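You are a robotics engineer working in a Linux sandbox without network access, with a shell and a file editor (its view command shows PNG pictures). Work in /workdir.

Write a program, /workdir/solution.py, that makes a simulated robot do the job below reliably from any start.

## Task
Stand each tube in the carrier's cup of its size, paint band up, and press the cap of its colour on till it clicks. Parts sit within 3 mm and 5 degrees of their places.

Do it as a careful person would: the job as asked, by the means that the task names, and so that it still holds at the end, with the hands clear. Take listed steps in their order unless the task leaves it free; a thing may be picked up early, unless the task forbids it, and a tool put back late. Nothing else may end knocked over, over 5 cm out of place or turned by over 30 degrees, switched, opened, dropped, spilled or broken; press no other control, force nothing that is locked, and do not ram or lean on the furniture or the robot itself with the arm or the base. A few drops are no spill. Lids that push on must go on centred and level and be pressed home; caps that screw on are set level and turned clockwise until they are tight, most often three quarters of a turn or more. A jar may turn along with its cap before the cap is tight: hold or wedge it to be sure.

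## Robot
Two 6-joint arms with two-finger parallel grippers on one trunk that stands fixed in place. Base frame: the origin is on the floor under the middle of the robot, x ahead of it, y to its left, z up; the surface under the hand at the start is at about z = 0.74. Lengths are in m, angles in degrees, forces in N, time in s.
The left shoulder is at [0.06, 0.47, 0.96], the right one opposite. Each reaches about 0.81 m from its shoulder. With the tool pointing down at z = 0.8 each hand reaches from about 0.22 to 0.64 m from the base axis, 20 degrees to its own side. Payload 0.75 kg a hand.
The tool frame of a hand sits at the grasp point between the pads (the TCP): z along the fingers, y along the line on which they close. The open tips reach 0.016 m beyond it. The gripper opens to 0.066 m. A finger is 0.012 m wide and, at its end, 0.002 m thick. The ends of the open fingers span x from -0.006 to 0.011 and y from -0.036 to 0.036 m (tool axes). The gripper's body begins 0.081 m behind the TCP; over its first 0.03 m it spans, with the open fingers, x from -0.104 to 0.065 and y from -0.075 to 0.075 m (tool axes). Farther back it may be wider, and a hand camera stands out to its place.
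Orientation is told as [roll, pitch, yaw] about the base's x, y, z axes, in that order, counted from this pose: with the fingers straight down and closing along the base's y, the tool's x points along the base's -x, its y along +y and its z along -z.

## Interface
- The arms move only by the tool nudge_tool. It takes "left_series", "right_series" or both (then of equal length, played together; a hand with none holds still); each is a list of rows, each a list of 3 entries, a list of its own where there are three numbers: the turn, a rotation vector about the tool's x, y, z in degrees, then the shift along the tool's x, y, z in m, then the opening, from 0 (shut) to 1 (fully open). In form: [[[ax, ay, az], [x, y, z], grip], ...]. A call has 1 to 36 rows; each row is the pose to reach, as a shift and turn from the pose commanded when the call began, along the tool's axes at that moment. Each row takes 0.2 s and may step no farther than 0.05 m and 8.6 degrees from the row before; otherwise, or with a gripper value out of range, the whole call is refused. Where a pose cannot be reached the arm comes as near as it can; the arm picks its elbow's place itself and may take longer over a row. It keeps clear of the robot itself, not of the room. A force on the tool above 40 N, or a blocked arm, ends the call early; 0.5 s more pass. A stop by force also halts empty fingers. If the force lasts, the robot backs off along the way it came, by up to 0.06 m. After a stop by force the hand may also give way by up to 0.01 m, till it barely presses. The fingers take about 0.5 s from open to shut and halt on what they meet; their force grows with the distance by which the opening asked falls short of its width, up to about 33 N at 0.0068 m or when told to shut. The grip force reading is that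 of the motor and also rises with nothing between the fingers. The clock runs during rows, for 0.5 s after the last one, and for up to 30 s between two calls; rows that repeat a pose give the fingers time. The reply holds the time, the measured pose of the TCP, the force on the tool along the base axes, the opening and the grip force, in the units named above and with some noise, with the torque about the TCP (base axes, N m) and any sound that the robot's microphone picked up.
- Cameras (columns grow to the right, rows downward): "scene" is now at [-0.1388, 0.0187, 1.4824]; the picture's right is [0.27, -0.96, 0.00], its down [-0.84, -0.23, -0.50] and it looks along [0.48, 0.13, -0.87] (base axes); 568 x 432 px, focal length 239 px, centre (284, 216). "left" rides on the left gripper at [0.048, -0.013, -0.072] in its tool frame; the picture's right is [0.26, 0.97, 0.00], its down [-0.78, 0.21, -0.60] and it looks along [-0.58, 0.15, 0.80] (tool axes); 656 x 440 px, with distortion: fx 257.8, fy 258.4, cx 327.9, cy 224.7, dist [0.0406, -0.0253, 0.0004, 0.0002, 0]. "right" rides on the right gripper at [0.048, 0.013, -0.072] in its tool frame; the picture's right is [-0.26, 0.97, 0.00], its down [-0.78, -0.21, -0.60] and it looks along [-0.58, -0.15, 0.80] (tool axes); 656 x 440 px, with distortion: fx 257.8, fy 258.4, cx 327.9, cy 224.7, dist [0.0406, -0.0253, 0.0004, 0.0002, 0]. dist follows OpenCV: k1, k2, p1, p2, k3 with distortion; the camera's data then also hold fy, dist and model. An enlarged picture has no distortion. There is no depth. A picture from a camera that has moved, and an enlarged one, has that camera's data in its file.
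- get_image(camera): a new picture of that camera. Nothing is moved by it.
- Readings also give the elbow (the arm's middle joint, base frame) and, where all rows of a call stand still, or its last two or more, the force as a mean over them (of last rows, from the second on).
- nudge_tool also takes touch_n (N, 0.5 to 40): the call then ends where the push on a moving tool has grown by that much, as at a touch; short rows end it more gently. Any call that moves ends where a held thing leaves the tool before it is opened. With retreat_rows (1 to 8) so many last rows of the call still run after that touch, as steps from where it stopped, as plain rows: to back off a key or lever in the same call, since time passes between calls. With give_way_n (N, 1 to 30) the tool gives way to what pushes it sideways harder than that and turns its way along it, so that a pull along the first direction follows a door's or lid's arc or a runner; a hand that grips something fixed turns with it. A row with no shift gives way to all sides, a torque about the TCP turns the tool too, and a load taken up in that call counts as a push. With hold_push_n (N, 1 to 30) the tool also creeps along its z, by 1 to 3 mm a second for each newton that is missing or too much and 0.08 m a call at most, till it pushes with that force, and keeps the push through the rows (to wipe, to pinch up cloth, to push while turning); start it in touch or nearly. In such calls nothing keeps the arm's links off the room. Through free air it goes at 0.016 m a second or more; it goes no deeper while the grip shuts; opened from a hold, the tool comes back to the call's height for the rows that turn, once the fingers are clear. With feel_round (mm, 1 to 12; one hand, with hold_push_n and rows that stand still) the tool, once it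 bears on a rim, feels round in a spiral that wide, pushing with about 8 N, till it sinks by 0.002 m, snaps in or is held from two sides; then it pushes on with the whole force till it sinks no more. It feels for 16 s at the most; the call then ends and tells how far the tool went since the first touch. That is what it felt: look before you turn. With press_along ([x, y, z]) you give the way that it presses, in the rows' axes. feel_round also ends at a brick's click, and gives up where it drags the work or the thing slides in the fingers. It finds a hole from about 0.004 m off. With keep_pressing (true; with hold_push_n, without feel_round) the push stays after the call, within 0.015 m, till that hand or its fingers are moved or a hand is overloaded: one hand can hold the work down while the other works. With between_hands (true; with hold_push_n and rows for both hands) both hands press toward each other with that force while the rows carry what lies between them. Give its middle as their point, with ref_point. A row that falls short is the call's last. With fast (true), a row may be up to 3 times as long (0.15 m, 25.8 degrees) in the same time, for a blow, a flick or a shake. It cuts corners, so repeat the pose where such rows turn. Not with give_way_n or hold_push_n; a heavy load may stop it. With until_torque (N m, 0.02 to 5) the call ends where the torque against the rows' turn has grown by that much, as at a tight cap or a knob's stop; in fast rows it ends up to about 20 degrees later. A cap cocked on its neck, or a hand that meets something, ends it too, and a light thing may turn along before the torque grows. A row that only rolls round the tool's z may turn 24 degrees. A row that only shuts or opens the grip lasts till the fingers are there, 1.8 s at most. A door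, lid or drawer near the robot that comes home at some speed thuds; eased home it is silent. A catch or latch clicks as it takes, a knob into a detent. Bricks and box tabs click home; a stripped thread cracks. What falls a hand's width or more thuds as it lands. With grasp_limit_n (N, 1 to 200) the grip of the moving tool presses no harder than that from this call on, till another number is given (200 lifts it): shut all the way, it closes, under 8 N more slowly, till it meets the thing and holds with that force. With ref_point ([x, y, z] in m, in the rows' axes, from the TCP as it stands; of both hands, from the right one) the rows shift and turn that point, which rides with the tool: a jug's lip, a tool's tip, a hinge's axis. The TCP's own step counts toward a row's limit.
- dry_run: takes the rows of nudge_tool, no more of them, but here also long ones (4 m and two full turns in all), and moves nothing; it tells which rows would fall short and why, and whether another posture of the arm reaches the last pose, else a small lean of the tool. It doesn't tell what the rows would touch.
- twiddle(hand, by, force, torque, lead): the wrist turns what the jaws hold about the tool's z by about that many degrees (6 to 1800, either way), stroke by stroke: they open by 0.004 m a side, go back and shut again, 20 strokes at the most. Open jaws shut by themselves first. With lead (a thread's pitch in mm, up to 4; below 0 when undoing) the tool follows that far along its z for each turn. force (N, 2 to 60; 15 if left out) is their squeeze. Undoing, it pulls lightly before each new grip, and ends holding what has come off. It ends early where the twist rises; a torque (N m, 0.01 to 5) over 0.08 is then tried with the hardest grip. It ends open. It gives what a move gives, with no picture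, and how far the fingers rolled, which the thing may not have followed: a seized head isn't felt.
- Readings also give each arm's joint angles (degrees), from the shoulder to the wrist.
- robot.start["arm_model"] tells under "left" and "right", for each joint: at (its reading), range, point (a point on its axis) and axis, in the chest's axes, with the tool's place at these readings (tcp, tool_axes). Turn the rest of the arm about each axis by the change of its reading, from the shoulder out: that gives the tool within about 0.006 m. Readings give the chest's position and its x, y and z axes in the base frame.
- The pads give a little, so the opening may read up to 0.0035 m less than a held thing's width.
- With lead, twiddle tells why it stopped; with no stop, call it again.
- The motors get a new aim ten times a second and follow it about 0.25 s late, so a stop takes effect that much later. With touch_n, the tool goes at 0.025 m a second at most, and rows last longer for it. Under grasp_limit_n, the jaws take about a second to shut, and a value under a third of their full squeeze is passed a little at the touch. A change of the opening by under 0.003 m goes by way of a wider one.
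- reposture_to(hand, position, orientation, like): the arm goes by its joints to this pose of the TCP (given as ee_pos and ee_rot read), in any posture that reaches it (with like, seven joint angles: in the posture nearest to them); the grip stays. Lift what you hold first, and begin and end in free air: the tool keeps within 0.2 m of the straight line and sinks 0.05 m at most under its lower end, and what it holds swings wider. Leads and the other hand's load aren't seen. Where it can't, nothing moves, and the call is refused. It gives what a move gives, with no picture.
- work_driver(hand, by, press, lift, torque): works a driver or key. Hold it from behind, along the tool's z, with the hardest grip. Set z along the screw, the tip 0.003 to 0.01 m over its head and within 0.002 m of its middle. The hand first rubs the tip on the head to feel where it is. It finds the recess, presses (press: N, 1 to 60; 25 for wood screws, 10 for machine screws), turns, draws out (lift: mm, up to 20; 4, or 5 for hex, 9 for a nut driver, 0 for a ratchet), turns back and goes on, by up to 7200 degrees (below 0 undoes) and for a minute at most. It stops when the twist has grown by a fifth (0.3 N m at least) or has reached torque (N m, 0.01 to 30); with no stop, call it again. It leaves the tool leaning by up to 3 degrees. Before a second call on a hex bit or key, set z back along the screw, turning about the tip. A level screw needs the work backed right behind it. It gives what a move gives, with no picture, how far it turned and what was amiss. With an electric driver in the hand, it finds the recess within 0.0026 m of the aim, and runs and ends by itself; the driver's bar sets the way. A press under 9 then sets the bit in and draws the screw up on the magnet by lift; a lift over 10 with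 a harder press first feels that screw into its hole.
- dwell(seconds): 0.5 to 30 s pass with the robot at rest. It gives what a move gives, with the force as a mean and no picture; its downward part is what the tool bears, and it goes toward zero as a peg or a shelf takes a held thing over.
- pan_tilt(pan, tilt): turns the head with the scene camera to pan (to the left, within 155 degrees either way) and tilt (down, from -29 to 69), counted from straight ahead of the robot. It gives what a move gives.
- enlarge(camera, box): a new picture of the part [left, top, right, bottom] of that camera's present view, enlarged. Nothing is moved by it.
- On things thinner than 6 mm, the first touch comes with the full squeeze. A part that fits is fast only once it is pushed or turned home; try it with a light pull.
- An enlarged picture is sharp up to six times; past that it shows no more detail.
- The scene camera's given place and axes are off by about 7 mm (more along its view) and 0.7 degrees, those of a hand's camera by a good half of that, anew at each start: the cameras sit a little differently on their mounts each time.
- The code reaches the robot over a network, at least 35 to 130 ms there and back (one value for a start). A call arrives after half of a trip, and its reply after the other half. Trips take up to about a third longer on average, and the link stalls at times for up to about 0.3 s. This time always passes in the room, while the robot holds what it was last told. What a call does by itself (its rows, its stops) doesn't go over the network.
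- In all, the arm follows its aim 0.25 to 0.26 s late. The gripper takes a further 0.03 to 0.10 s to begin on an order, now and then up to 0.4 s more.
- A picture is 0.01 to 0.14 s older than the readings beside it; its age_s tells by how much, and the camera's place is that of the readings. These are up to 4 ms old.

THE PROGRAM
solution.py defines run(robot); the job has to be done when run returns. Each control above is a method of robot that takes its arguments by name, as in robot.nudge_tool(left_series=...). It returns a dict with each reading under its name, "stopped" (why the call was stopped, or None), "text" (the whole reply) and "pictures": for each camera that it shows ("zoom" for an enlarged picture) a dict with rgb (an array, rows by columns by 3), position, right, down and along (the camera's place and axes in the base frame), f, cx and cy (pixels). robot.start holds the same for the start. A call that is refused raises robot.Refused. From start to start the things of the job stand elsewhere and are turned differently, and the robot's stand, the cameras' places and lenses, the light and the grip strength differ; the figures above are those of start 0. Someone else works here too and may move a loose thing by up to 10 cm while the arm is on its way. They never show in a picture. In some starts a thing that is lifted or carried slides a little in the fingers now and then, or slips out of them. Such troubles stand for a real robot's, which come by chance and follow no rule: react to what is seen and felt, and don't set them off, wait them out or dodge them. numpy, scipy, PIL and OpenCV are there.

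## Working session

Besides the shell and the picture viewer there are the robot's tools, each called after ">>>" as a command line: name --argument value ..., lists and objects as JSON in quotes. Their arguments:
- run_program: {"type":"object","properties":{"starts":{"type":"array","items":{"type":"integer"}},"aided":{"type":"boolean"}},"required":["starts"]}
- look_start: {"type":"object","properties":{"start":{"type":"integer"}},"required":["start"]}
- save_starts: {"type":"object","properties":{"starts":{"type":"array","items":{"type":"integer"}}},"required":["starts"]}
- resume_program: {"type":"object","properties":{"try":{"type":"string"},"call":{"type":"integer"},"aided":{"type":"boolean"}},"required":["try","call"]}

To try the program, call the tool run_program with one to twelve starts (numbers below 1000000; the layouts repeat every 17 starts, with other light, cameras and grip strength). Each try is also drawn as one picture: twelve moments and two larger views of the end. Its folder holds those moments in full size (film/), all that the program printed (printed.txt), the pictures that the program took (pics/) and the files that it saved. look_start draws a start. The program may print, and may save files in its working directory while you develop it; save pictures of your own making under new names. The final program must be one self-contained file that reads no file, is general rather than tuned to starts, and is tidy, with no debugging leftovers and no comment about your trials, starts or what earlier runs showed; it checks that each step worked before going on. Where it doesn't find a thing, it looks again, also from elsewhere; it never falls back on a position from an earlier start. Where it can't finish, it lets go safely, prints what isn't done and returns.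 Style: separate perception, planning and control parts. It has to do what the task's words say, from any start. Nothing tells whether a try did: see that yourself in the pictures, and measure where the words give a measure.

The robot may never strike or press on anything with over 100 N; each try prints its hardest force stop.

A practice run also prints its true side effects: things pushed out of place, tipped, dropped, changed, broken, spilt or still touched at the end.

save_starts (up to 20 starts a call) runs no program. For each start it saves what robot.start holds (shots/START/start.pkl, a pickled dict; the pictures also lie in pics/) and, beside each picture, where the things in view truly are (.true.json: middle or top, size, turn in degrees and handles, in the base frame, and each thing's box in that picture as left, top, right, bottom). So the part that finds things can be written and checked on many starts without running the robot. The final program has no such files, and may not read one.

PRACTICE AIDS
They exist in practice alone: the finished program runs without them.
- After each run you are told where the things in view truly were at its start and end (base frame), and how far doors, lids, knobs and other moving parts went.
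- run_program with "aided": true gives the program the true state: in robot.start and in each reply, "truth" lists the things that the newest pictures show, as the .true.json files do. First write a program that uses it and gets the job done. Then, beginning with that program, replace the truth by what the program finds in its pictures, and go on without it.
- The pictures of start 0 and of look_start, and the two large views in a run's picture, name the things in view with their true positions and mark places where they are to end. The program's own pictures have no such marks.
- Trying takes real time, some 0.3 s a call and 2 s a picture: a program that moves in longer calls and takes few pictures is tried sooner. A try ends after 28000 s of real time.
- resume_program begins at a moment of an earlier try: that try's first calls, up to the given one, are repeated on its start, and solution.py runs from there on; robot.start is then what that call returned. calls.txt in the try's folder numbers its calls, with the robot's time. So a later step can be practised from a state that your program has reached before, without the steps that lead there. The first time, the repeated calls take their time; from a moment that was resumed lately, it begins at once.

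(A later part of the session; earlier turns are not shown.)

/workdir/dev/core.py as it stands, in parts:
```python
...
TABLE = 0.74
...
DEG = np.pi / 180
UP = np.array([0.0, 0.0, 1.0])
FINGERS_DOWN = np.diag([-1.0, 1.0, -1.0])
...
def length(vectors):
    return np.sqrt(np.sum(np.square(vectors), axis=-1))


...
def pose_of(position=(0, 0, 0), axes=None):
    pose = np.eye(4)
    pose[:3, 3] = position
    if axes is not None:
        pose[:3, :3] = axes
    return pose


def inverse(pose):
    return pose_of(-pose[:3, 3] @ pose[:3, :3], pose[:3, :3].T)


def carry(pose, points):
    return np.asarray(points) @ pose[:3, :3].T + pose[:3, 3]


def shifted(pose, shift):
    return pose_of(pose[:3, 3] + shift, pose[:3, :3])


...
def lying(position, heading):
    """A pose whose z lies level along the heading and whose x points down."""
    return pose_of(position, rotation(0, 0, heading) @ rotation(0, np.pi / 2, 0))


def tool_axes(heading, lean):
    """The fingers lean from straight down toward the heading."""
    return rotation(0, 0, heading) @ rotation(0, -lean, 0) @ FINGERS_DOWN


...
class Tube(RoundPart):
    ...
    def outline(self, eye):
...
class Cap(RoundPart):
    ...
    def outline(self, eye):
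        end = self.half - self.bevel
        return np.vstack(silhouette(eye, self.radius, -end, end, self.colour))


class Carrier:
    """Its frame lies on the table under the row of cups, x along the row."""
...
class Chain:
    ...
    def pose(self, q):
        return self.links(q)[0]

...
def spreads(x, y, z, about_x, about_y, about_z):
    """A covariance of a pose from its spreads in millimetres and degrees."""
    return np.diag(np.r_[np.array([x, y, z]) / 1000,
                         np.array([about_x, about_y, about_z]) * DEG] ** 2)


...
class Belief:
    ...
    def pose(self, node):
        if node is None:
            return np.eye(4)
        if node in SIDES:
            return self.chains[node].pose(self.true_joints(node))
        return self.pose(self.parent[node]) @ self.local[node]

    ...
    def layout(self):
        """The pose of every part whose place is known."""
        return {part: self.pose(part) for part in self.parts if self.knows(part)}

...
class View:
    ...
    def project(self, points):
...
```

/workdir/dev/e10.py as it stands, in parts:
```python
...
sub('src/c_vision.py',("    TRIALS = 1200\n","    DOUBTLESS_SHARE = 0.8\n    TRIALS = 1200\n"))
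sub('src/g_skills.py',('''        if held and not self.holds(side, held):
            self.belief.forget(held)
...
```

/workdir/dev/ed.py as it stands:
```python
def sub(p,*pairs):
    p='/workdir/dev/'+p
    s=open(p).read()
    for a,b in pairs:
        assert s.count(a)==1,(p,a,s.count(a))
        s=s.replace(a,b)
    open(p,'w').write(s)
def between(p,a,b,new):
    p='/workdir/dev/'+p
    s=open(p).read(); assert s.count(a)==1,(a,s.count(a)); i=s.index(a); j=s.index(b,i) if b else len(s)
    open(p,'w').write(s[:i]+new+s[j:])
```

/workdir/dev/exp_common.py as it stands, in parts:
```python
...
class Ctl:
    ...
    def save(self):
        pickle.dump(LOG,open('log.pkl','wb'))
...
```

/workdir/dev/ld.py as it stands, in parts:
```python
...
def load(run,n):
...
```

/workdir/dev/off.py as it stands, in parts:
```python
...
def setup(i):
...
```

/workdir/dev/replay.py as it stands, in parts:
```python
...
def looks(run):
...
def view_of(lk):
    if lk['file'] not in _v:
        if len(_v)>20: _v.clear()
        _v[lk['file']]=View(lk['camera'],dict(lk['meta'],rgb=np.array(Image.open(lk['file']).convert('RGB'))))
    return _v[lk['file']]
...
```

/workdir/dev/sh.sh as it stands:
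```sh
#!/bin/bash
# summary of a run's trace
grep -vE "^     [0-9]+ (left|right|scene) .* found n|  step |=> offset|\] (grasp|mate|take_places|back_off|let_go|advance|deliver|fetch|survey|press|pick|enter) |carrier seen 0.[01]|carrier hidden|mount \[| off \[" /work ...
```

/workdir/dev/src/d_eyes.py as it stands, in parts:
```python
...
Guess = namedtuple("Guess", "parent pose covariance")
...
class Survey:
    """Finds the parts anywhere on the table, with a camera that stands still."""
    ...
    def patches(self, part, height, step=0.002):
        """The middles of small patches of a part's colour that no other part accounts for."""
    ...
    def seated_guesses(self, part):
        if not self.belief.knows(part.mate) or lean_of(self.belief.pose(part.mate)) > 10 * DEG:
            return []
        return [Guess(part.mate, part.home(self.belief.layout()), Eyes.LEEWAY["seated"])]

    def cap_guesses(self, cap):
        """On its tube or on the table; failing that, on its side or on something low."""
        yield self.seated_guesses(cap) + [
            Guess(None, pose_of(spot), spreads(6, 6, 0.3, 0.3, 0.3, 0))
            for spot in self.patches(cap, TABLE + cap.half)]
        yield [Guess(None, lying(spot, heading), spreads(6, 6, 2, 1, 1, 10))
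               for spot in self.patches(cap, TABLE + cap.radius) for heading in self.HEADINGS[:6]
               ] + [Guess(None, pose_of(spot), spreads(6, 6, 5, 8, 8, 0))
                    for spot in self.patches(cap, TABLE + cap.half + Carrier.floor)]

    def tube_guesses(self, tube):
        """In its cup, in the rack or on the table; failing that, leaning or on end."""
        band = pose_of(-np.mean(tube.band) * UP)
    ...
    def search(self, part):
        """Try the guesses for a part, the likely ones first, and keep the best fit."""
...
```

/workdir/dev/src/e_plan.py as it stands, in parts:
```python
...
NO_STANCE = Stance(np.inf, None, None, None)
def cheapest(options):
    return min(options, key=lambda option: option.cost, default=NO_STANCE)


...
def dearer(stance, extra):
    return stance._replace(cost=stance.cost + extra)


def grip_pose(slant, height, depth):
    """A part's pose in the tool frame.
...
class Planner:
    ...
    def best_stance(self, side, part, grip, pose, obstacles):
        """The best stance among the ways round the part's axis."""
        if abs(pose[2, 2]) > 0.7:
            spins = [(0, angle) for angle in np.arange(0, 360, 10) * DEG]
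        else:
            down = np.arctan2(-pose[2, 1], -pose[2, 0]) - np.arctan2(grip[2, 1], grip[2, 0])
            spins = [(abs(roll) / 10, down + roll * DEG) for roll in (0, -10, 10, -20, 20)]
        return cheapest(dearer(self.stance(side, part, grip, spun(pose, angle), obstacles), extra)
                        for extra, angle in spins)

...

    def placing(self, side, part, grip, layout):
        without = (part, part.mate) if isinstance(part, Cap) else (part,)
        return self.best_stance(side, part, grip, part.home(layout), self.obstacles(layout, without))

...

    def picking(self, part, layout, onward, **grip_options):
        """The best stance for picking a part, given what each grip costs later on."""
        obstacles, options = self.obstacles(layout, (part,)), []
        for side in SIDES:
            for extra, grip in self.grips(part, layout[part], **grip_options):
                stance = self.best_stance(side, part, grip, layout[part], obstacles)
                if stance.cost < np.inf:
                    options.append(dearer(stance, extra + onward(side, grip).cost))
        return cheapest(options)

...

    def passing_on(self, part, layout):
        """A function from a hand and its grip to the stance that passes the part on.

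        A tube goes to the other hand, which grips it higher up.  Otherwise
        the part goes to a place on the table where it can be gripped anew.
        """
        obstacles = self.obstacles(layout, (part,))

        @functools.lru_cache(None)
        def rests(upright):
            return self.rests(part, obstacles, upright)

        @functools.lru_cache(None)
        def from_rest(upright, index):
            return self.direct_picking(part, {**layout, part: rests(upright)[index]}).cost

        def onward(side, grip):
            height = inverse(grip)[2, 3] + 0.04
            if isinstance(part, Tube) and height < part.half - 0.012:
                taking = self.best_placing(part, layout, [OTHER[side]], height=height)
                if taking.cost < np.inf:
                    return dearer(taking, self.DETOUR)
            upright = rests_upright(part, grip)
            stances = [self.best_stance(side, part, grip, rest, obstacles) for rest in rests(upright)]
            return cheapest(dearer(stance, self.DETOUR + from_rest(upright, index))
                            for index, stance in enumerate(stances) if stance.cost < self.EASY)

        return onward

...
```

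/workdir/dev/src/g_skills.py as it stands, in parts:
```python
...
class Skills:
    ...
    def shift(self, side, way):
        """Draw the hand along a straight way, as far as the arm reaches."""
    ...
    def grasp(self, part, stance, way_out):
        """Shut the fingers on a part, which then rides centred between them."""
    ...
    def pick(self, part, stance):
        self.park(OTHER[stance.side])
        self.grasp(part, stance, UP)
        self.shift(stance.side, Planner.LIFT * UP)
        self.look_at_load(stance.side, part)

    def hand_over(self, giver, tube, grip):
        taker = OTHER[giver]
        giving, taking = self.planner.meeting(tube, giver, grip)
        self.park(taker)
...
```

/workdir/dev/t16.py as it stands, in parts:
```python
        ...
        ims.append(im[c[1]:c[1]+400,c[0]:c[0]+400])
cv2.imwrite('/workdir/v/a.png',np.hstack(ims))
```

```bash
cd /workdir/dev; ./fit.sh 026; ./sh.sh 026_start40 170 | sed -n 1,140p
```

```text
026_start35
  118 green tube: r2(-0.7 -0.3 3.0) sd0.31>(-0.5 -0.7 -6.0)
  184 green cap: {DROP 204 green cap [625.  76. 911.]} {heard 205 thud}
   !! 206 green cap practice drop
    [inspect]
   !! 232 green cap there is no way to take the green cap to its place
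    [inspect]
   !! 246 green cap there is no way to take the green cap to its place
   
  274 blue tube: r2(0.2 -0.4 3.7) sd0.17>(-0.1 -0.8 -5.5)
  349 blue cap: {DROP 363 blue cap [538.  64. 916.]}
   !! 365 blue cap practice drop
   
  403 blue cap: r3(0.0 0.2 3.6) sd0.20>(-0.3 0.4 -6.1) {snap}
  475 red tube: r2(0.3 0.1 4.3) sd0.21>(-0.3 0.0 -6.3)
  547 red cap: {DROP 548 red cap [482.  48. 976.]} {heard 549 thud, thud}
   !! 550 red cap practice drop
   
  582 red cap: r2(0.2 -0.1 4.1) sd0.21>(-0.1 -0.6 -5.7) {snap}
  654 yellow tube: r2(-0.2 0.4 3.8) sd0.24>(0.2 -0.5 -5.1)
  725 yellow cap: {DROP 727 yellow cap [456. -16. 883.]} {heard 728 thud}
   !! 729 yellow cap practice drop
    [inspect]
   !! 748 yellow cap there is no way to take the yellow cap to its place
    [inspect]
   !! 762 yellow cap there is no way to take the yellow cap to its place
    [inspect]
   !! 776 yellow cap there is no way to take the yellow cap to its place
    [inspect]
   !! 790 yellow cap there is no way to take the yellow cap to its place
    [inspect]
   !! 804 yellow cap there is no way to take the yellow cap to its place
    [inspect]
   !! 817 green cap there is no way to take the green cap to its place
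    [inspect]
  850 green cap: r5(-0.1 -0.6 3.4) sd0.16>(-0.2 -0.6 -6.2) {snap} [inspect]
   !! 923 yellow cap there is no way to take the yellow cap to its place
    [inspect]
   !! 936 yellow cap there is no way to take the yellow cap to its place
    [inspect]
   !! 949 yellow cap there is no way to take the yellow cap to its place
   
  end 957 calls 753 s
026_start39
  133 green tube: r2(-0.1 0.5 2.6) sd0.25>(-0.2 0.2 -5.6)
  200 green cap: {DROP 203 green cap [459. -22. 855.]} {MOVED 204 yellow cap [0.453, -0.182, 0.75] -> [0.457, -0.204, 0.75] -90.0 0}
   !! 205 green cap practice drop
    [set_down]
  281 green cap: r3(0.2 0.4 3.4) sd0.23>(0.3 0.3 -5.4) {snap}
  352 blue tube: r2(-0.3 0.6 3.5) sd0.26>(0.1 -0.0 -6.0)
  426 blue cap: {DROP 442 blue cap [539.  17. 917.]} {heard 443 thud}
   !! 444 blue cap practice drop
   
  488 blue cap: r2(-0.1 0.5 2.9) sd0.17>(0.1 0.0 -6.3) {snap}
  555 red tube: r2(-0.8 -0.1 3.2) sd0.22>(-0.6 -0.4 -5.5)
  635 red cap: {DROP 640 red cap [425. -52. 865.]} {heard 641 thud}
   !! 642 red cap practice drop
   
  677 red cap: r4(0.1 0.4 2.8) sd0.22>(0.4 0.4 -5.3) {snap}
  749 yellow tube: r2(-0.2 -0.5 3.9) sd0.25>(0.1 -0.8 -6.4)
  828 yellow cap: {DROP 829 yellow cap [ 460. -141.  837.]}
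   !! 831 yellow cap practice drop
    [set_down]
  908 yellow cap: r4(-0.4 0.3 2.2) sd0.23>(-0.2 0.3 -6.0) {snap}
  end 968 calls 748 s
026_start40
  126 green tube: r2(-0.4 -0.1 3.4) sd0.27>(0.1 -0.2 -6.2)
  198 green cap: {DROP 203 green cap [508.   7. 973.]}
   !! 205 green cap practice drop
   
  288 blue tube: {STOP 291 reposture_to stopped (left hand): the held thing left the tool; the commanded pose is now the measured one}
   !! 291 blue tube the left arm was stopped: stopped (left hand): the held thing left the tool; the commanded pose is n
    {MOVED 294 blue tube [0.654, 0.117, 0.755] -> [0.697, 0.063, 0.755] -51.0 90} [inspect]
   !! 364 blue tube there is no way to take the blue tube to its place
    [inspect]
   !! 435 blue tube there is no way to take the blue tube to its place
   
  466 red tube: r4(-0.4 0.5 1.7) sd0.23>(-0.1 0.1 -6.0)
  553 red cap: {DROP 555 red cap [379. -74. 832.]}
   !! 557 red cap practice drop
    [set_down]
  636 red cap: r2(-0.1 -0.3 3.4) sd0.21>(-0.2 -0.5 -6.1) {snap}
  710 yellow tube: r2(0.2 0.1 3.1) sd0.25>(-0.0 0.1 -5.8)
  792 yellow cap: {DROP 796 yellow cap [350. -27. 868.]} {heard 797 thud}
   !! 798 yellow cap practice drop
    {MOVED 821 yellow cap [0.362, -0.048, 0.753] -> [0.33, -0.012, 0.753] 42.0 90} {MOVED 822 yellow cap [0.33, -0.012, 0.753] -> [0.3, 0.028, 0.753] 45.0 90}
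   !! 823 yellow cap the yellow cap isn't seen where it was
   
   !! 846 yellow cap the yellow cap isn't seen where it was
   
   !! 871 yellow cap the yellow cap isn't seen where it was
   
   !! 893 yellow cap the yellow cap isn't seen where it was
   
   !! 918 yellow cap the yellow cap isn't seen where it was
    [inspect]
   !! 938 blue tube there is no way to take the blue tube to its place
    [inspect]
   !! 955 blue tube there is no way to take the blue tube to its place
    [inspect]
   !! 972 blue tube there is no way to take the blue tube to its place
   
   !! 997 yellow cap the yellow cap isn't seen where it was
   
   !! 1027 yellow cap the yellow cap isn't seen where it was
   
   !! 1059 yellow cap the left hand doesn't hold the yellow cap
   
  end 1059 calls 853 s
026_start41
  125 yellow tube: r2(-0.1 0.2 3.7) sd0.20>(0.4 -0.1 -5.3)
  204 yellow cap: {DROP 207 yellow cap [584. -70. 914.]} {heard 208 thud}
   !! 209 yellow cap practice drop
   
  244 yellow cap: r3(0.0 -0.1 3.4) sd0.19>(-0.0 0.2 -6.0) {snap}
   !! 292 yellow cap the yellow cap isn't seen where it was
   
  330 red tube: r3(-0.0 -0.3 2.6) sd0.22>(-0.1 -0.6 -5.1)
  409 red cap: {DROP 415 red cap [ 540.  -23. 1024.]} {heard 416 thud, thud}
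   !! 417 red cap practice drop
    [set_down]
  497 red cap: r3(-0.2 0.2 2.9) sd0.18>(-0.4 -0.0 -5.9) {snap}
   !! 548 red cap the red cap isn't seen where it was
   
  585 blue tube: r4(0.5 0.7 3.0) sd0.17>(0.1 0.4 -6.3)
  667 blue cap: {DROP 670 blue cap [ 483. -179.  857.]} {heard 671 thud}
   !! 672 blue cap practice drop
    [set_down]
  751 blue cap: r3(-0.3 -0.2 2.4) sd0.17>(-0.6 -0.0 -6.8) {snap}
  821 green tube: r2(-0.5 -0.6 3.6) sd0.19>(-0.5 -0.5 -5.5)
  889 green cap: {DROP 906 green cap [401. -26. 911.]} {heard 907 thud}
   !! 908 green cap practice drop
   
  945 green cap: r2(-0.1 -0.2 3.2) sd0.17>(0.1 0.1 -5.2) {snap}
  end 1002 calls 795 s
0 [0s cpu 0] work
0 [0s cpu 0] take_stock
0 [0s cpu 0] survey
   search carrier True [437.07  80.8  740.01] err [19.63  8.89  0.01] tilt 0/0.0
   search yellow tube True [414.34 353.09 764.97] err [24.34 11.09 -1.03] tilt 90/90.3
   search red tube True [414.3  223.85 768.42] err [24.3   9.85 -1.58] tilt 90/90.3
   search blue tube True [417.97 417.99 771.68] err [27.97 11.99 -1.32] tilt 90/89.5
   search green tube True [417.79 288.32 775.11] err [27.79 10.32 -1.89] tilt 90/90.1
   search yellow cap True [ 290.3  -170.86  750.3 ] err [19.3   8.14  0.3 ] tilt 0/0.0
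   search red cap True [ 366.54 -139.3   750.3 ] err [20.54  7.7   0.3 ] tilt 0/0.0
   search blue cap True [ 445.62 -375.91  750.29] err [17.62  6.09  0.29] tilt 0/0.0
   search green cap True [ 347.88 -298.79  750.3 ] err [18.88  7.21  0.3 ] tilt 0/0.1
25 [34s cpu 13] calibrate left
64 [57s cpu 15] calibrate right
      poor 95 right red tube seen 0.35 share 0.61 surprise 2.2
     95 right red tube missing WIDE n 81 share 0.69 sur 0.9 innov [ 1.65  0.44 -1.7 ] err [ 9.64  1.04 -0.15] tilt 90/90.0
104 [82s cpu 17] note_rack
126 [106s cpu 26] stand green tube 
142 [121s cpu 26] hover left green tube 
      runup 145 miss [-1.87 -0.24 -3.1 ] dq [ 0.    2.31 -0.    2.75 -0.42 -3.57] q [ 34.79  45.08  81.46 -78.05 -39.81  57.  ]
      runup 151 miss [-0.32  0.34 -0.73] dq [ 0.    2.35 -0.08  2.68 -0.44 -3.48] q [ 34.76  45.82  81.31 -77.54 -40.    56.2 ]
      sunk 155 green tube to -6.0 [-0.22 -0.01 -6.01] F [-3.0, 2.1, -0.2]
      sunk 162 green tube to -35.0 [  0.     0.5  -35.75] F [-4.1, 2.6, -0.3]
198 [165s cpu 29] press_on green cap 
   ## DROP 203 green cap [508.   7. 973.]
205 [171s cpu 29] note green cap practice drop
205 [171s cpu 29] take_stock
208 [173s cpu 29] survey
   search green cap False  
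   search green cap False  
   search green cap False  
233 [186s cpu 30] overlook left 
   search green cap False  
238 [189s cpu 30] overlook left 
   search green cap False  
241 [192s cpu 31] overlook left 
   search green cap False  
245 [194s cpu 31] overlook left 
   search green cap False  
250 [197s cpu 31] overlook right 
   search green cap False  
257 [201s cpu 31] overlook right 
   search green cap False  
260 [203s cpu 32] overlook right 
   search green cap False  
264 [206s cpu 32] overlook right 
   search green cap False  
288 [235s cpu 42] stand blue tube 
   ## STOP 291 reposture_to stopped (left hand): the held thing left the tool; the commanded pose is now the measured one
291 [239s cpu 42] note blue tube the left arm was stopped: stopped (left hand): the held thing left the tool; the commanded pose is now the measured one
291 [239s cpu 42] take_stock
   ## MOVED 294 blue tube [0.654, 0.117, 0.755] -> [0.697, 0.063, 0.755] -51.0 90
294 [241s cpu 42] survey
   search blue tube True [712.83  53.69 754.06] err [11.83 -5.31 -0.94] tilt 90/90.1
   search green cap False  
   search green cap False  
   search green cap False  
320 [257s cpu 45] overlook left 
   search green cap False  
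325 [261s cpu 45] overlook left 
   search green cap False  
328 [263s cpu 45] overlook left 
   search green cap False  
332 [266s cpu 45] overlook left 
   search green cap False  
337 [270s cpu 45] overlook right 
   search green cap False  
344 [275s cpu 46] overlook right 
   search green cap False  
347 [278s cpu 46] overlook right 
   search green cap False  
351 [280s cpu 46] overlook right 
   search green cap False  
356 [292s cpu 54] inspect blue tube
356 [292s cpu 54] overlook left 
      poor 364 left green tube seen 0.47 share 0.38 surprise 1.7
      poor 364 left green tube seen 0.48 share 0.37 surprise 0.7
     364 left green tube missing WIDE n 134 share 0.37 sur 0.7 innov [ 0.8   0.64 -0.07] err [ 6.8  -4.07  0.7 ] tilt 0/0.2
364 [299s cpu 54] note blue tube there is no way to take the blue tube to its place
364 [299s cpu 54] take_stock
364 [299s cpu 54] survey
   search green cap False  
   search green cap False  
   search green cap False  
391 [314s cpu 56] overlook left 
   search green cap False  
396 [318s cpu 56] overlook left 
   search green cap False  
399 [320s cpu 56] overlook left 
   search green cap False  
403 [323s cpu 56] overlook left 
   search green cap False  
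408 [327s cpu 56] overlook right 
   search green cap False  
415 [333s cpu 57] overlook right 
   search green cap False  
418 [335s cpu 57] overlook right 
   search green cap False  
422 [338s cpu 57] overlook right 
   search green cap False  
427 [350s cpu 66] inspect blue tube
427 [350s cpu 66] overlook left 
      poor 435 left green tube seen 0.40 share 0.33 surprise 1.0
      poor 435 left green tube seen 0.40 share 0.33 surprise 0.8
     435 left green tube missing WIDE n 112 share 0.33 sur 0.8 innov [-0.12  0.79  0.27] err [ 6.77 -4.09  0.7 ] tilt 0/0.2
435 [359s cpu 66] note blue tube there is no way to take the blue tube to its place
435 [359s cpu 66] take_stock
435 [359s cpu 66] survey
466 [392s cpu 76] stand red tube 
483 [407s cpu 76] hover left red tube 
      runup 486 miss [-0.09  0.4  -1.29] dq [ 0.01  3.56 -0.13  2.01 -2.69 -2.93] q [ 38.32  25.64 125.79 -37.4  -48.23  17.74]
      runup 492 miss [ 0.24  1.26 -0.96] dq [ 0.01  3.6  -0.21  1.89 -2.7  -2.79] q [ 38.48  26.57 125.82 -36.28 -48.85  16.8 ]
      runup 495 miss [-1.26 -0.91 -0.22] dq [ 0.01  3.61 -0.22  1.86 -2.72 -2.75] q [ 38.6   26.72 125.88 -35.76 -48.92  16.47]
      runup 498 miss [-0.36  0.49 -0.15] dq [ 0.01  3.61 -0.22  1.88 -2.69 -2.78] q [ 38.45  26.77 125.78 -36.32 -49.    16.73]
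      sunk 502 red tube to -6.0 [-0.25  0.32 -5.56] F [-1.5, 2.0, 0.2]
      sunk 509 red tube to -35.0 [  0.23   0.13 -34.56] F [-2.0, 2.3, 1.8]
553 [458s cpu 79] press_on red cap 
   ## DROP 555 red cap [379. -74. 832.]
557 [462s cpu 80] note red cap practice drop
557 [462s cpu 80] take_stock
560 [463s cpu 80] survey
   search red cap True [ 429.66 -130.31  750.3 ] err [ 6.66 -4.31 -0.7 ] tilt 180/180.0
595 [510s cpu 100] set_down red cap 
636 [540s cpu 101] press_on red cap 
653 [555s cpu 101] hover right red cap 
      runup 656 miss [ 0.    0.07 -0.77] dq [ 0.    1.54  1.21  2.71 -1.56 -3.53] q [ 49.91  42.02  69.81  56.81  39.08 -77.89]
      runup 662 miss [ 0.25 -0.37 -0.95] dq [ 0.01  1.6   1.11  2.78 -1.48 -3.59] q [ 49.88  42.56  70.26  58.33  38.47 -79.35]
      sunk 666 red cap to -6.0 [ 0.08 -0.36 -5.06] F [0.3, 1.0, 1.5]
      sunk 671 red cap to -15.5 [  0.33   0.08 -14.18] F [0.9, 0.6, 1.3]
   ## heard 676 snap
710 [595s cpu 103] stand yellow tube 
729 [612s cpu 103] hover left yellow tube 
      runup 732 miss [-0.73  0.55 -0.54] dq [ 0.01  4.64 -0.56  0.95 -3.54 -2.25] q [ 38.7   25.13 140.27 -29.57 -67.18   7.55]
      runup 738 miss [ 0.29  0.53 -1.  ] dq [ 0.01  4.66 -0.66  0.88 -3.46 -2.19] q [ 38.56  26.6  139.99 -29.66 -68.33   7.02]
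      sunk 742 yellow tube to -6.0 [-0.26  0.32 -5.36] F [-1.4, 1.6, 2.0]
      sunk 749 yellow tube to -35.0 [  0.05  -0.68 -34.64] F [-0.2, 1.4, 1.6]
792 [657s cpu 106] press_on yellow cap 
   ## DROP 796 yellow cap [350. -27. 868.]
   ## heard 797 thud
798 [661s cpu 106] note yellow cap practice drop
```

View /workdir/runs/026_start40/film.png

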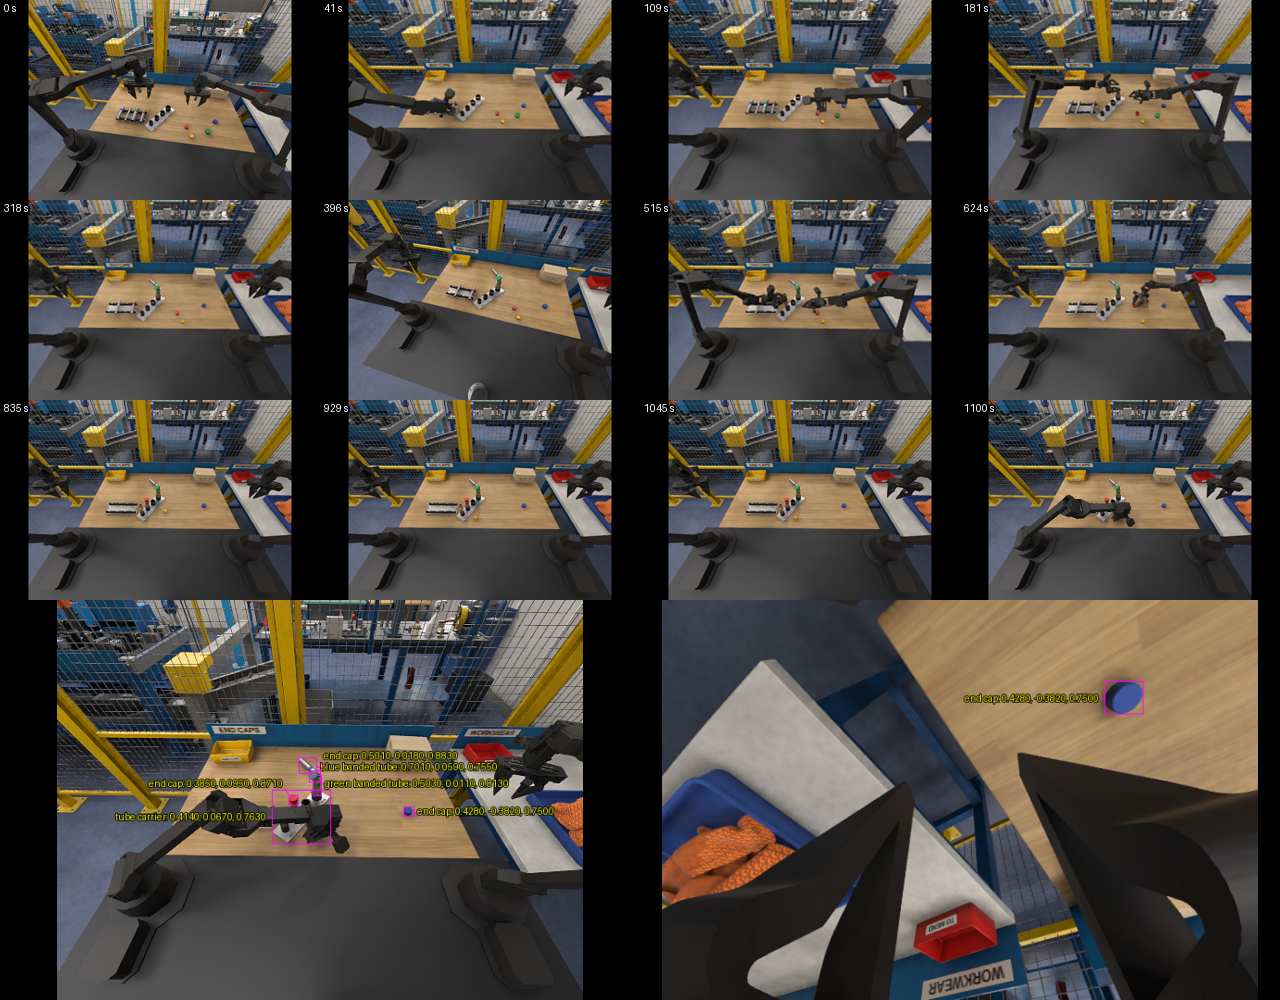

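```bash
cd /workdir/dev; python3 - <<'E'
import pickle,numpy as np
L=pickle.load(open('/workdir/runs/026_start40/log.pkl','rb'))
for c in L['calls']:
    if 278<=c['n']<=296:
        r=c['r']; t=[(x['centre'],x['tilt']) for x in r.get('truth',[]) or [] if 'blue' in x['name']]
        print(c['n'],c['name'],r.get('time'),r.get('left_ee_pos'),r.get('left_ee_rot'),r.get('left_contact_force'),r.get('left_gripper_width'),r.get('left_grip_force'),r.get('heard'),t)
E
sed -n '/^2[78][0-9] /,/^294 /p' ../runs/026_start40/out.txt | cut -c1-170 | head -40; grep -A30 "^823 " ../runs/026_start40/out.txt | cut -c1-180 | grep -E "yellow cap|step"; sed -n '/^1027 /,$p' ../runs/026_start40/out.txt | grep -E "yellow cap|step" | cut -c1-180
```

```text
278 dwell 295.2 [0.4121, 0.4092, 0.8154] [0.8, 20.4, -5.8] [0.6, -0.4, 2.0] 0.05 0.1 None [([0.39, 0.406, 0.773], 90)]
279 get_image None None None None None None None [([0.39, 0.406, 0.773], 90)]
280 reposture_to 296.3 [0.4117, 0.4093, 0.7911] [0.8, 20.6, -5.7] [0.4, 0.7, 0.8] 0.05 0.1 None [([0.39, 0.406, 0.773], 90)]
281 dwell 297.7 [0.4114, 0.4093, 0.7905] [0.8, 20.7, -5.7] [1.3, -0.5, 2.5] 0.05 0.1 None [([0.39, 0.406, 0.773], 90)]
282 get_image None None None None None None None [([0.39, 0.406, 0.773], 90)]
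283 reposture_to 298.9 [0.4113, 0.4095, 0.7765] [0.8, 20.8, -5.7] [0.2, 0.3, 1.9] 0.05 0.1 None [([0.39, 0.406, 0.773], 90)]
284 nudge_tool 300.3 [0.411, 0.4083, 0.7764] [0.7, 20.8, -5.8] [1.9, 0.2, 1.5] 0.0276 33.1 None [([0.39, 0.406, 0.773], 90)]
285 reposture_to 301.3 [0.4094, 0.4096, 0.8044] [1.0, 21.2, -5.8] [0.1, 0.2, -5.4] 0.0276 33.0 None [([0.388, 0.407, 0.802], 90)]
286 reposture_to 302.2 [0.4099, 0.4086, 0.8361] [0.8, 20.8, -5.8] [-0.9, 0.5, -4.9] 0.0276 33.1 None [([0.388, 0.406, 0.834], 90)]
287 dwell 303.7 [0.4101, 0.4085, 0.8366] [0.8, 20.8, -5.8] [-0.3, 0.4, -5.4] 0.0276 33.1 None [([0.389, 0.406, 0.834], 90)]
288 get_image None None None None None None None [([0.389, 0.406, 0.834], 90)]
289 reposture_to 305.0 [0.4095, 0.4089, 0.8859] [1.0, 20.9, -5.4] [0.2, 0.6, -4.6] 0.0276 33.2 None [([0.388, 0.406, 0.884], 90)]
290 reposture_to 306.4 [0.4903, 0.4014, 0.8712] [12.2, -3.7, -9.3] [-0.2, -1.0, 0.9] 0.0238 33.3 None [([0.441, 0.404, 0.821], 29)]
291 reposture_to 308.1 [0.5633, 0.3503, 0.8918] [18.5, -27.6, -23.1] [0.3, -0.5, -0.3] 0.0 25.8 None [([0.494, 0.305, 0.763], 84)]
292 reposture_to 308.9 [0.5636, 0.3508, 0.8915] [18.7, -27.6, -23.0] [0.3, 0.0, -1.3] 0.0 25.9 None [([0.575, 0.215, 0.755], 90)]
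293 nudge_tool 310.1 [0.5636, 0.3508, 0.8917] [18.7, -27.6, -23.0] [-0.1, -0.7, -0.6] 0.0 26.3 None [([0.654, 0.117, 0.755], 90)]
294 nudge_tool 311.6 [0.564, 0.3489, 0.8919] [18.2, -27.8, -23.2] [1.1, -1.3, -0.7] 0.0199 0.1 None [([0.697, 0.063, 0.755], 90)]
295 reposture_to 312.8 [0.4987, 0.4714, 0.9455] [16.2, -17.9, -6.6] [4.5, -0.6, -0.4] 0.0199 0.0 None [([0.701, 0.059, 0.755], 90)]
296 reposture_to 313.9 [0.3979, 0.5391, 0.9867] [10.9, -6.8, 6.4] [4.0, -0.6, 0.2] 0.0199 0.2 None [([0.701, 0.059, 0.755], 90)]
271 [223s cpu 41] grasp blue tube  
     276 left blue tube found n 192 share 0.94 sur 1.1 innov [-1.28 -2.09  1.41] err [10.63 -0.78 -0.08] tilt 90/89.6
      step 277 miss [ 0.72 -0.36  1.06] turn [-0.07 -0.18 -0.11] F [0.1, -0.5, 1.5]
     279 left blue tube found n 182 share 0.92 sur 0.6 innov [-0.26 -0.11 -0.24] err [10.64 -0.8  -0.09] tilt 90/89.6
      step 280 miss [0.24 0.03 0.4 ] turn [0.   0.06 0.02] F [0.4, 0.7, 0.8]
     282 left blue tube found n 173 share 0.83 sur 0.9 innov [-0.16 -0.07  0.41] err [10.71 -0.84 -0.1 ] tilt 90/89.6
      step 283 miss [-0.06  0.35 -0.41] turn [0.07 0.17 0.1 ] F [0.2, 0.3, 1.9]
     288 left blue tube found n 114 share 0.93 sur 1.1 innov [-0.81  0.74  0.86] err [ 9.9  -1.36  0.2 ] tilt 90/89.4
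288 [235s cpu 42] advance blue tube
288 [235s cpu 42] deliver left blue tube
288 [235s cpu 42] stand blue tube 
288 [235s cpu 42] mate blue tube 
288 [235s cpu 42] take_places blue tube 
   ## STOP 291 reposture_to stopped (left hand): the held thing left the tool; the commanded pose is now the measured one
291 [239s cpu 42] note blue tube the left arm was stopped: stopped (left hand): the held thing left the tool; the commanded pose is now the measured one
291 [239s cpu 42] take_stock
291 [239s cpu 42] back_off left
   ## MOVED 294 blue tube [0.654, 0.117, 0.755] -> [0.697, 0.063, 0.755] -51.0 90
294 [241s cpu 42] back_off right
823 [679s cpu 111] note yellow cap the yellow cap isn't seen where it was
      poor 831 scene yellow cap seen 1.00 share 0.00 surprise 0.0
      poor 831 scene yellow cap seen 1.00 share 0.00 surprise 0.0
     831 scene yellow cap missing WIDE n 58 share 0.00 sur 0.0 innov [0. 0. 0.] err [ 68.01 -79.52   0.37] tilt 90/89.8
   search yellow cap True [307.4   24.69 752.77] err [ 7.4  -3.31 -0.23] tilt 90/90.3
     831 scene yellow cap found n 58 share 0.86 sur 0.5 innov [ 0.8   0.06 -1.35] err [ 8.   -3.34 -1.16] tilt 90/90.7
838 [691s cpu 115] advance yellow cap
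838 [691s cpu 115] fetch yellow cap
838 [691s cpu 116] pick yellow cap 
838 [691s cpu 116] grasp yellow cap  
      poor 846 left yellow cap seen 0.95 share 0.58 surprise 1.8
      poor 846 left yellow cap seen 1.00 share 0.40 surprise 2.2
     846 left yellow cap missing WIDE n 58 share 0.40 sur 2.2 innov [ 2.56 -0.79 -6.3 ] err [ 8.07 -3.31 -1.18] tilt 90/90.7
846 [697s cpu 116] note yellow cap the yellow cap isn't seen where it was
     855 scene yellow cap found n 58 share 0.79 sur 0.6 innov [ 0.25  0.07 -0.71] err [ 8.13 -3.3  -1.47] tilt 90/90.9
1027 [831s cpu 148] note yellow cap the yellow cap isn't seen where it was
     1040 scene yellow cap found n 58 share 0.83 sur 0.5 innov [ 0.24  0.03 -0.29] err [ 8.89 -3.35 -3.02] tilt 90/92.1
1043 [842s cpu 152] advance yellow cap
1043 [842s cpu 152] fetch yellow cap
1043 [842s cpu 152] pick yellow cap 
1043 [842s cpu 152] grasp yellow cap  
     1051 left yellow cap found n 41 share 0.85 sur 2.2 innov [ -2.36  -2.17 -10.38] err [ 9.12 -3.31 -3.4 ] tilt 90/92.2
      step 1052 miss [ 0.48 -0.17  1.78] turn [-0.01 -0.06 -0.08] F [0.8, -1.5, 0.8]
     1054 left yellow cap found n 41 share 0.80 sur 1.0 innov [ 0.55 -0.14  0.9 ] err [ 9.25 -3.33 -3.6 ] tilt 90/92.2
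      step 1055 miss [-1.32  0.62 -0.9 ] turn [ 0.39  0.1  -0.1 ] F [0.1, 1.4, 1.4]
     1057 left yellow cap found n 40 share 0.82 sur 1.1 innov [0.51 0.33 1.27] err [ 9.22 -3.33 -3.53] tilt 90/92.1
      step 1058 miss [-0.32 -2.05  9.76] turn [-0.12 -0.44 -0.05] F [-7.2, 10.1, 13.7]
1059 [853s cpu 152] note yellow cap the left hand doesn't hold the yellow cap
<run_path>.Setback: the left hand doesn't hold the yellow cap
```

```bash
cd /workdir/runs/026_start40/ov; ls | awk -F_ '$1>=840' | tr '\n' ' '; cd /workdir/dev; cat t16.py; python3 - <<'E'
from replay import *
tiles=[]
for lk in looks('/workdir/runs/026_start40'):
    if lk['part']=='yellow cap' and lk['n']>=815 and 'file' in lk and (lk['camera']!='scene' or lk['n'] in (831,1040)):
        v=view_of(lk); T=lk['expect'][0]; cap=PARTS['yellow cap']; c=v.project(T[:3,3]); h=v.focal[0]/length(T[:3,3])*0.04
        M=np.array([[160/h,0,160-c[0]*160/h],[0,160/h,160-c[1]*160/h]])
        im=cv2.warpAffine(v.rgb.astype(np.uint8),M,(320,320),flags=cv2.INTER_CUBIC)
        for p in v.project(carry(T,cap.outline(inverse(T)[:3,3])[:,:3])): cv2.circle(im,tuple(int(x) for x in M@np.r_[p,1]),1,(255,0,255),-1)
        cv2.putText(im,'%d %s'%(lk['n'],lk['camera']),(2,14),0,0.5,(255,255,255),1); tiles.append(im)
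tiles=tiles[:15]
while len(tiles)%5: tiles.append(tiles[0]*0)
Image.fromarray(np.vstack([np.hstack(tiles[i:i+5]) for i in range(0,len(tiles),5)])).save('/workdir/v/a.png')
E
```

```text
1008_scene.jpg 1009_scene.jpg 1010_scene.jpg 1011_scene.jpg 1021_right.jpg 1024_right.jpg 1027_right.jpg 1040_scene.jpg 1041_scene.jpg 1042_scene.jpg 1043_scene.jpg 1051_left.jpg 1054_left.jpg 1057_left.jpg 846_left.jpg 855_scene.jpg 856_scene.jpg 857_scene.jpg 858_scene.jpg 868_right.jpg 871_right.jpg 882_scene.jpg 883_scene.jpg 884_scene.jpg 885_scene.jpg 893_left.jpg 902_scene.jpg 903_scene.jpg 904_scene.jpg 905_scene.jpg 915_right.jpg 918_right.jpg 929_scene.jpg 930_scene.jpg 931_scene.jpg 932_scene.jpg 938_left.jpg 946_scene.jpg 947_scene.jpg 948_scene.jpg 949_scene.jpg 955_left.jpg 963_scene.jpg 964_scene.jpg 965_scene.jpg 966_scene.jpg 972_left.jpg 980_scene.jpg 981_scene.jpg 982_scene.jpg 983_scene.jpg 991_left.jpg 994_left.jpg 997_left.jpg import sys
from replay import *
run='/workdir/runs/'+sys.argv[1]; LK=looks(run); start=start_of(int(run.split('start')[-1]))
Fake.held_by=lambda s,side: next((PARTS[n] for n,p in s.lk['parents'].items() if p==side),None)
ims=[]
for lk in LK:
    if lk['n'] in map(int,sys.argv[3:]) and lk['part']==sys.argv[2]:
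        part=PARTS[lk['part']]; v=view_of(lk); f=OutlineFit(v,part,hider(lk,part,start))
        s=f.fit(*lk['expect']); im=np.ascontiguousarray(v.rgb[:,:,::-1].astype(np.uint8))
        tr=f.trace(lk['expect'][0] if s is None else s.pose); Z=3
        im=cv2.resize(im,None,fx=Z,fy=Z,interpolation=cv2.INTER_CUBIC)
        if s is not None:
            print(lk['n'],lk['camera'],tr.count,'seen %.2f share %.2f sur %.1f'%(s.seen,s.share,s.surprise),lk['cam'][:3,:3]@(s.pose[:3,3]-lk['expect'][0][:3,3])*1000)
            off,found=f.find_edges(tr,1.5*max(1,np.median(tr.scale)/4000))
            for p,o,fo,sc in zip(tr.pixels,off,found,tr.scale): cv2.circle(im,tuple(int(x) for x in (p+.5)*Z),2,(0,255,0) if fo and abs(o)<1.7*np.hypot(.45,.00015*sc) else (255,0,255),-1)
        else: print(lk['n'],lk['camera'],tr.count,None)
        c=(v.project(lk['expect'][0][:3,3])*Z).astype(int); im=cv2.copyMakeBorder(im,200,200,200,200,0)
        ims.append(im[c[1]:c[1]+400,c[0]:c[0]+400])
cv2.imwrite('/workdir/v/a.png',np.hstack(ims))
```

View /workdir/v/a.png

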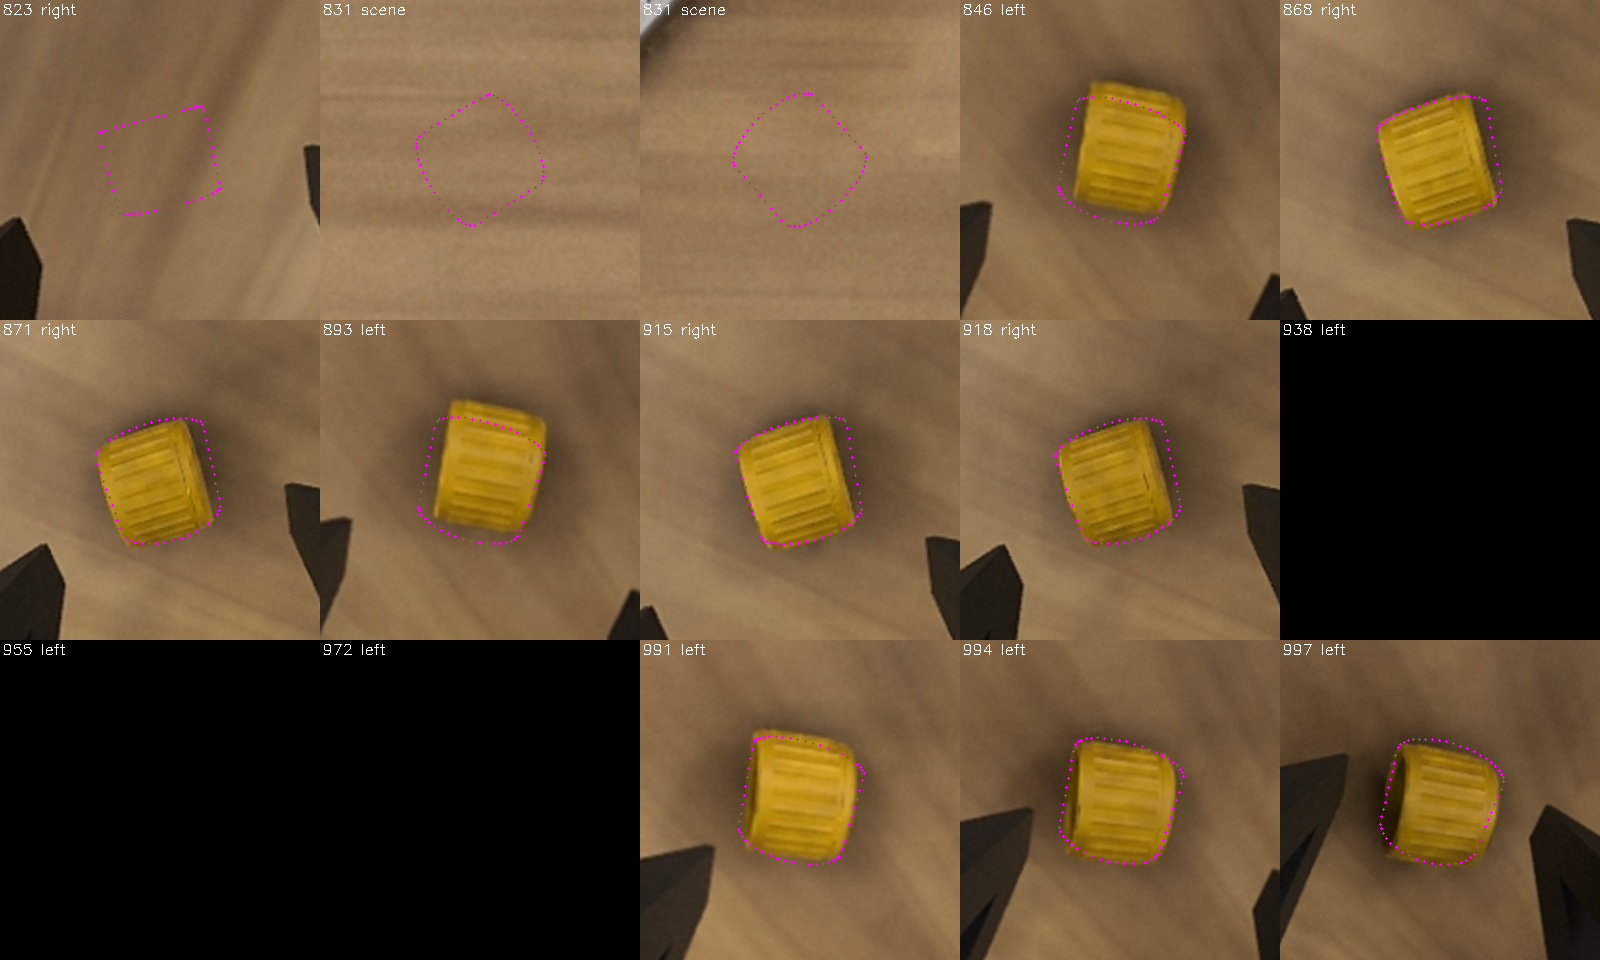

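```bash
cd /workdir/dev; python3 - <<'E'
from ed import *
between('src/e_plan.py',"    def picking(self, part, layout","    def passing_on(",'''    def picking(self, part, layout, grips, onward, least=0):
        """The best stance for picking a part, given what each grip costs later on."""
        obstacles, best = self.obstacles(layout, (part,)), NO_STANCE
        stances = [dearer(self.best_stance(side, part, grip, layout[part], obstacles), extra)
                   for side in SIDES for extra, grip in grips]
        for stance in sorted(stances, key=lambda stance: stance.cost):
            if stance.cost + least < best.cost:
                best = cheapest([best, dearer(stance, onward(stance.side, stance.grip).cost)])
        return best

    def direct_picking(self, part, layout):
        return self.picking(part, layout, self.grips(part, layout[part]),
                            lambda side, grip: self.placing(side, part, grip, layout))

    def best_picking(self, part, layout):
        best, onward = self.direct_picking(part, layout), self.passing_on(part, layout)
        if best.cost > self.EASY:
            grips = self.grips(part, layout[part], height=-0.014)
            best = cheapest([best, self.picking(part, layout, grips, onward, self.DETOUR)])
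        if best.cost == np.inf:
            best = self.picking(part, layout, self.odd_grips(part, layout[part]), onward, 2 * self.DETOUR)
        return best

''')
sub('src/e_plan.py',
("""    def placing(self, side, part, grip, layout):
""","""    def odd_grips(self, part, pose):
        \"\"\"Grips that only serve to fetch a part from an awkward place.\"\"\"
        if isinstance(part, Tube):
            depth, heights = max(0.002, TABLE + 0.02 - pose[2, 3]), (-0.04, -0.02, 0, 0.02, 0.04)
        else:
            depth, heights = 0.009, (0,)
        return [(50 * abs(height) + abs(slant - 90) / 30, grip_pose(way * slant * DEG, height, depth))
                for slant in (35, 45, 60, 75, 90, 105, 120, 135, 145)
                for way in (1, -1) for height in heights]

    def placing(self, side, part, grip, layout):
"""),
("""            spins = [(abs(roll) / 10, down + roll * DEG) for roll in (0, -10, 10, -20, 20)]
""","""            spins = [((roll / 12) ** 2, down + roll * DEG) for roll in range(-30, 31, 10)]
"""))
sub('src/g_skills.py',
("""        self.grasp(part, stance, UP)
        self.shift(""","""        try:
            self.grasp(part, stance, UP)
        except Setback:
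            if part in self.eyes.missed:
                Survey(self.eyes, stance.side).search(part)
            raise
        self.shift("""))
sub('src/d_eyes.py',
("""        \"\"\"On its tube or on the table; failing that, on its side or on something low.\"\"\"
        yield self.seated_guesses(cap) + [
""","""        \"\"\"On its tube or on the table; failing that, on its side, on something low or askew.\"\"\"
        seats = self.seated_guesses(cap)
        yield seats + [
"""),
("""                    for spot in self.patches(cap, TABLE + cap.half + Carrier.floor)]
""","""                    for spot in self.patches(cap, TABLE + cap.half + Carrier.floor)]
        yield [Guess(None, shifted(seat.pose, 0.013 * UP) @ pose_of(axes=tool_axes(heading, 0.3) @ FINGERS_DOWN),
                     spreads(4, 4, 4, 10, 10, 0)) for seat in seats for heading in self.HEADINGS[::2]]
"""))
E
python3 build.py; cat > t23.py <<'E'
"""where can a lying tube be picked?"""
from off import *
import sys
b,pl=setup(int(sys.argv[1])); tube=pl.tubes[sys.argv[2]]; L=b.layout(); ob=pl.obstacles(L,(tube,))
for x in (0.8,0.76,0.72,0.68,0.62,0.3,0.25,0.22):
    row=''
    for y in (0.45,0.3,0.15,0,-0.15,-0.3):
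        a=o=0
        for h in np.arange(0,360,45)*DEG+0.2:
            P=lying((x,y,TABLE+tube.radius),h)
            ok=lambda G: any(pl.best_stance(s,tube,g,P,ob).cost<np.inf for s in SIDES for e,g in G)
            if ok(pl.grips(tube,P)+pl.grips(tube,P,-0.014)): a+=1; o+=1
            elif ok(pl.odd_grips(tube,P)): o+=1
        row+=' %d/%d'%(a,o)
    print(x,row,flush=True)
E
time python3 t23.py 6 blue; python3 -c "
from off import *
b,pl=setup(0); c=pl.chains['left']; print(c.upper,c.fore,c.hand,c.crank/DEG,c.low/DEG,c.high/DEG)"
```

```text
0.8  0/4 0/4 0/0 0/0 0/0 0/2
0.76  3/6 2/4 0/0 0/0 0/0 2/6
0.72  6/8 6/8 0/6 0/0 0/4 5/8
0.68  7/8 6/8 3/6 0/0 4/8 7/8
0.62  8/8 8/8 7/8 1/8 6/8 8/8
0.3  8/8 5/7 5/8 8/8 6/8 4/8
0.25  8/8 8/8 8/8 8/8 7/8 8/8
0.22  7/8 7/8 7/8 7/8 5/8 7/8
0.30586778189276487 0.3000052166213114 0.19975147058282203 11.228847222404077 [-175. -104.    2. -175. -105. -175.] [175.  70. 178. 175. 126. 175.]
real	0m20.748s
user	0m20.872s
sys	0m0.056s
```

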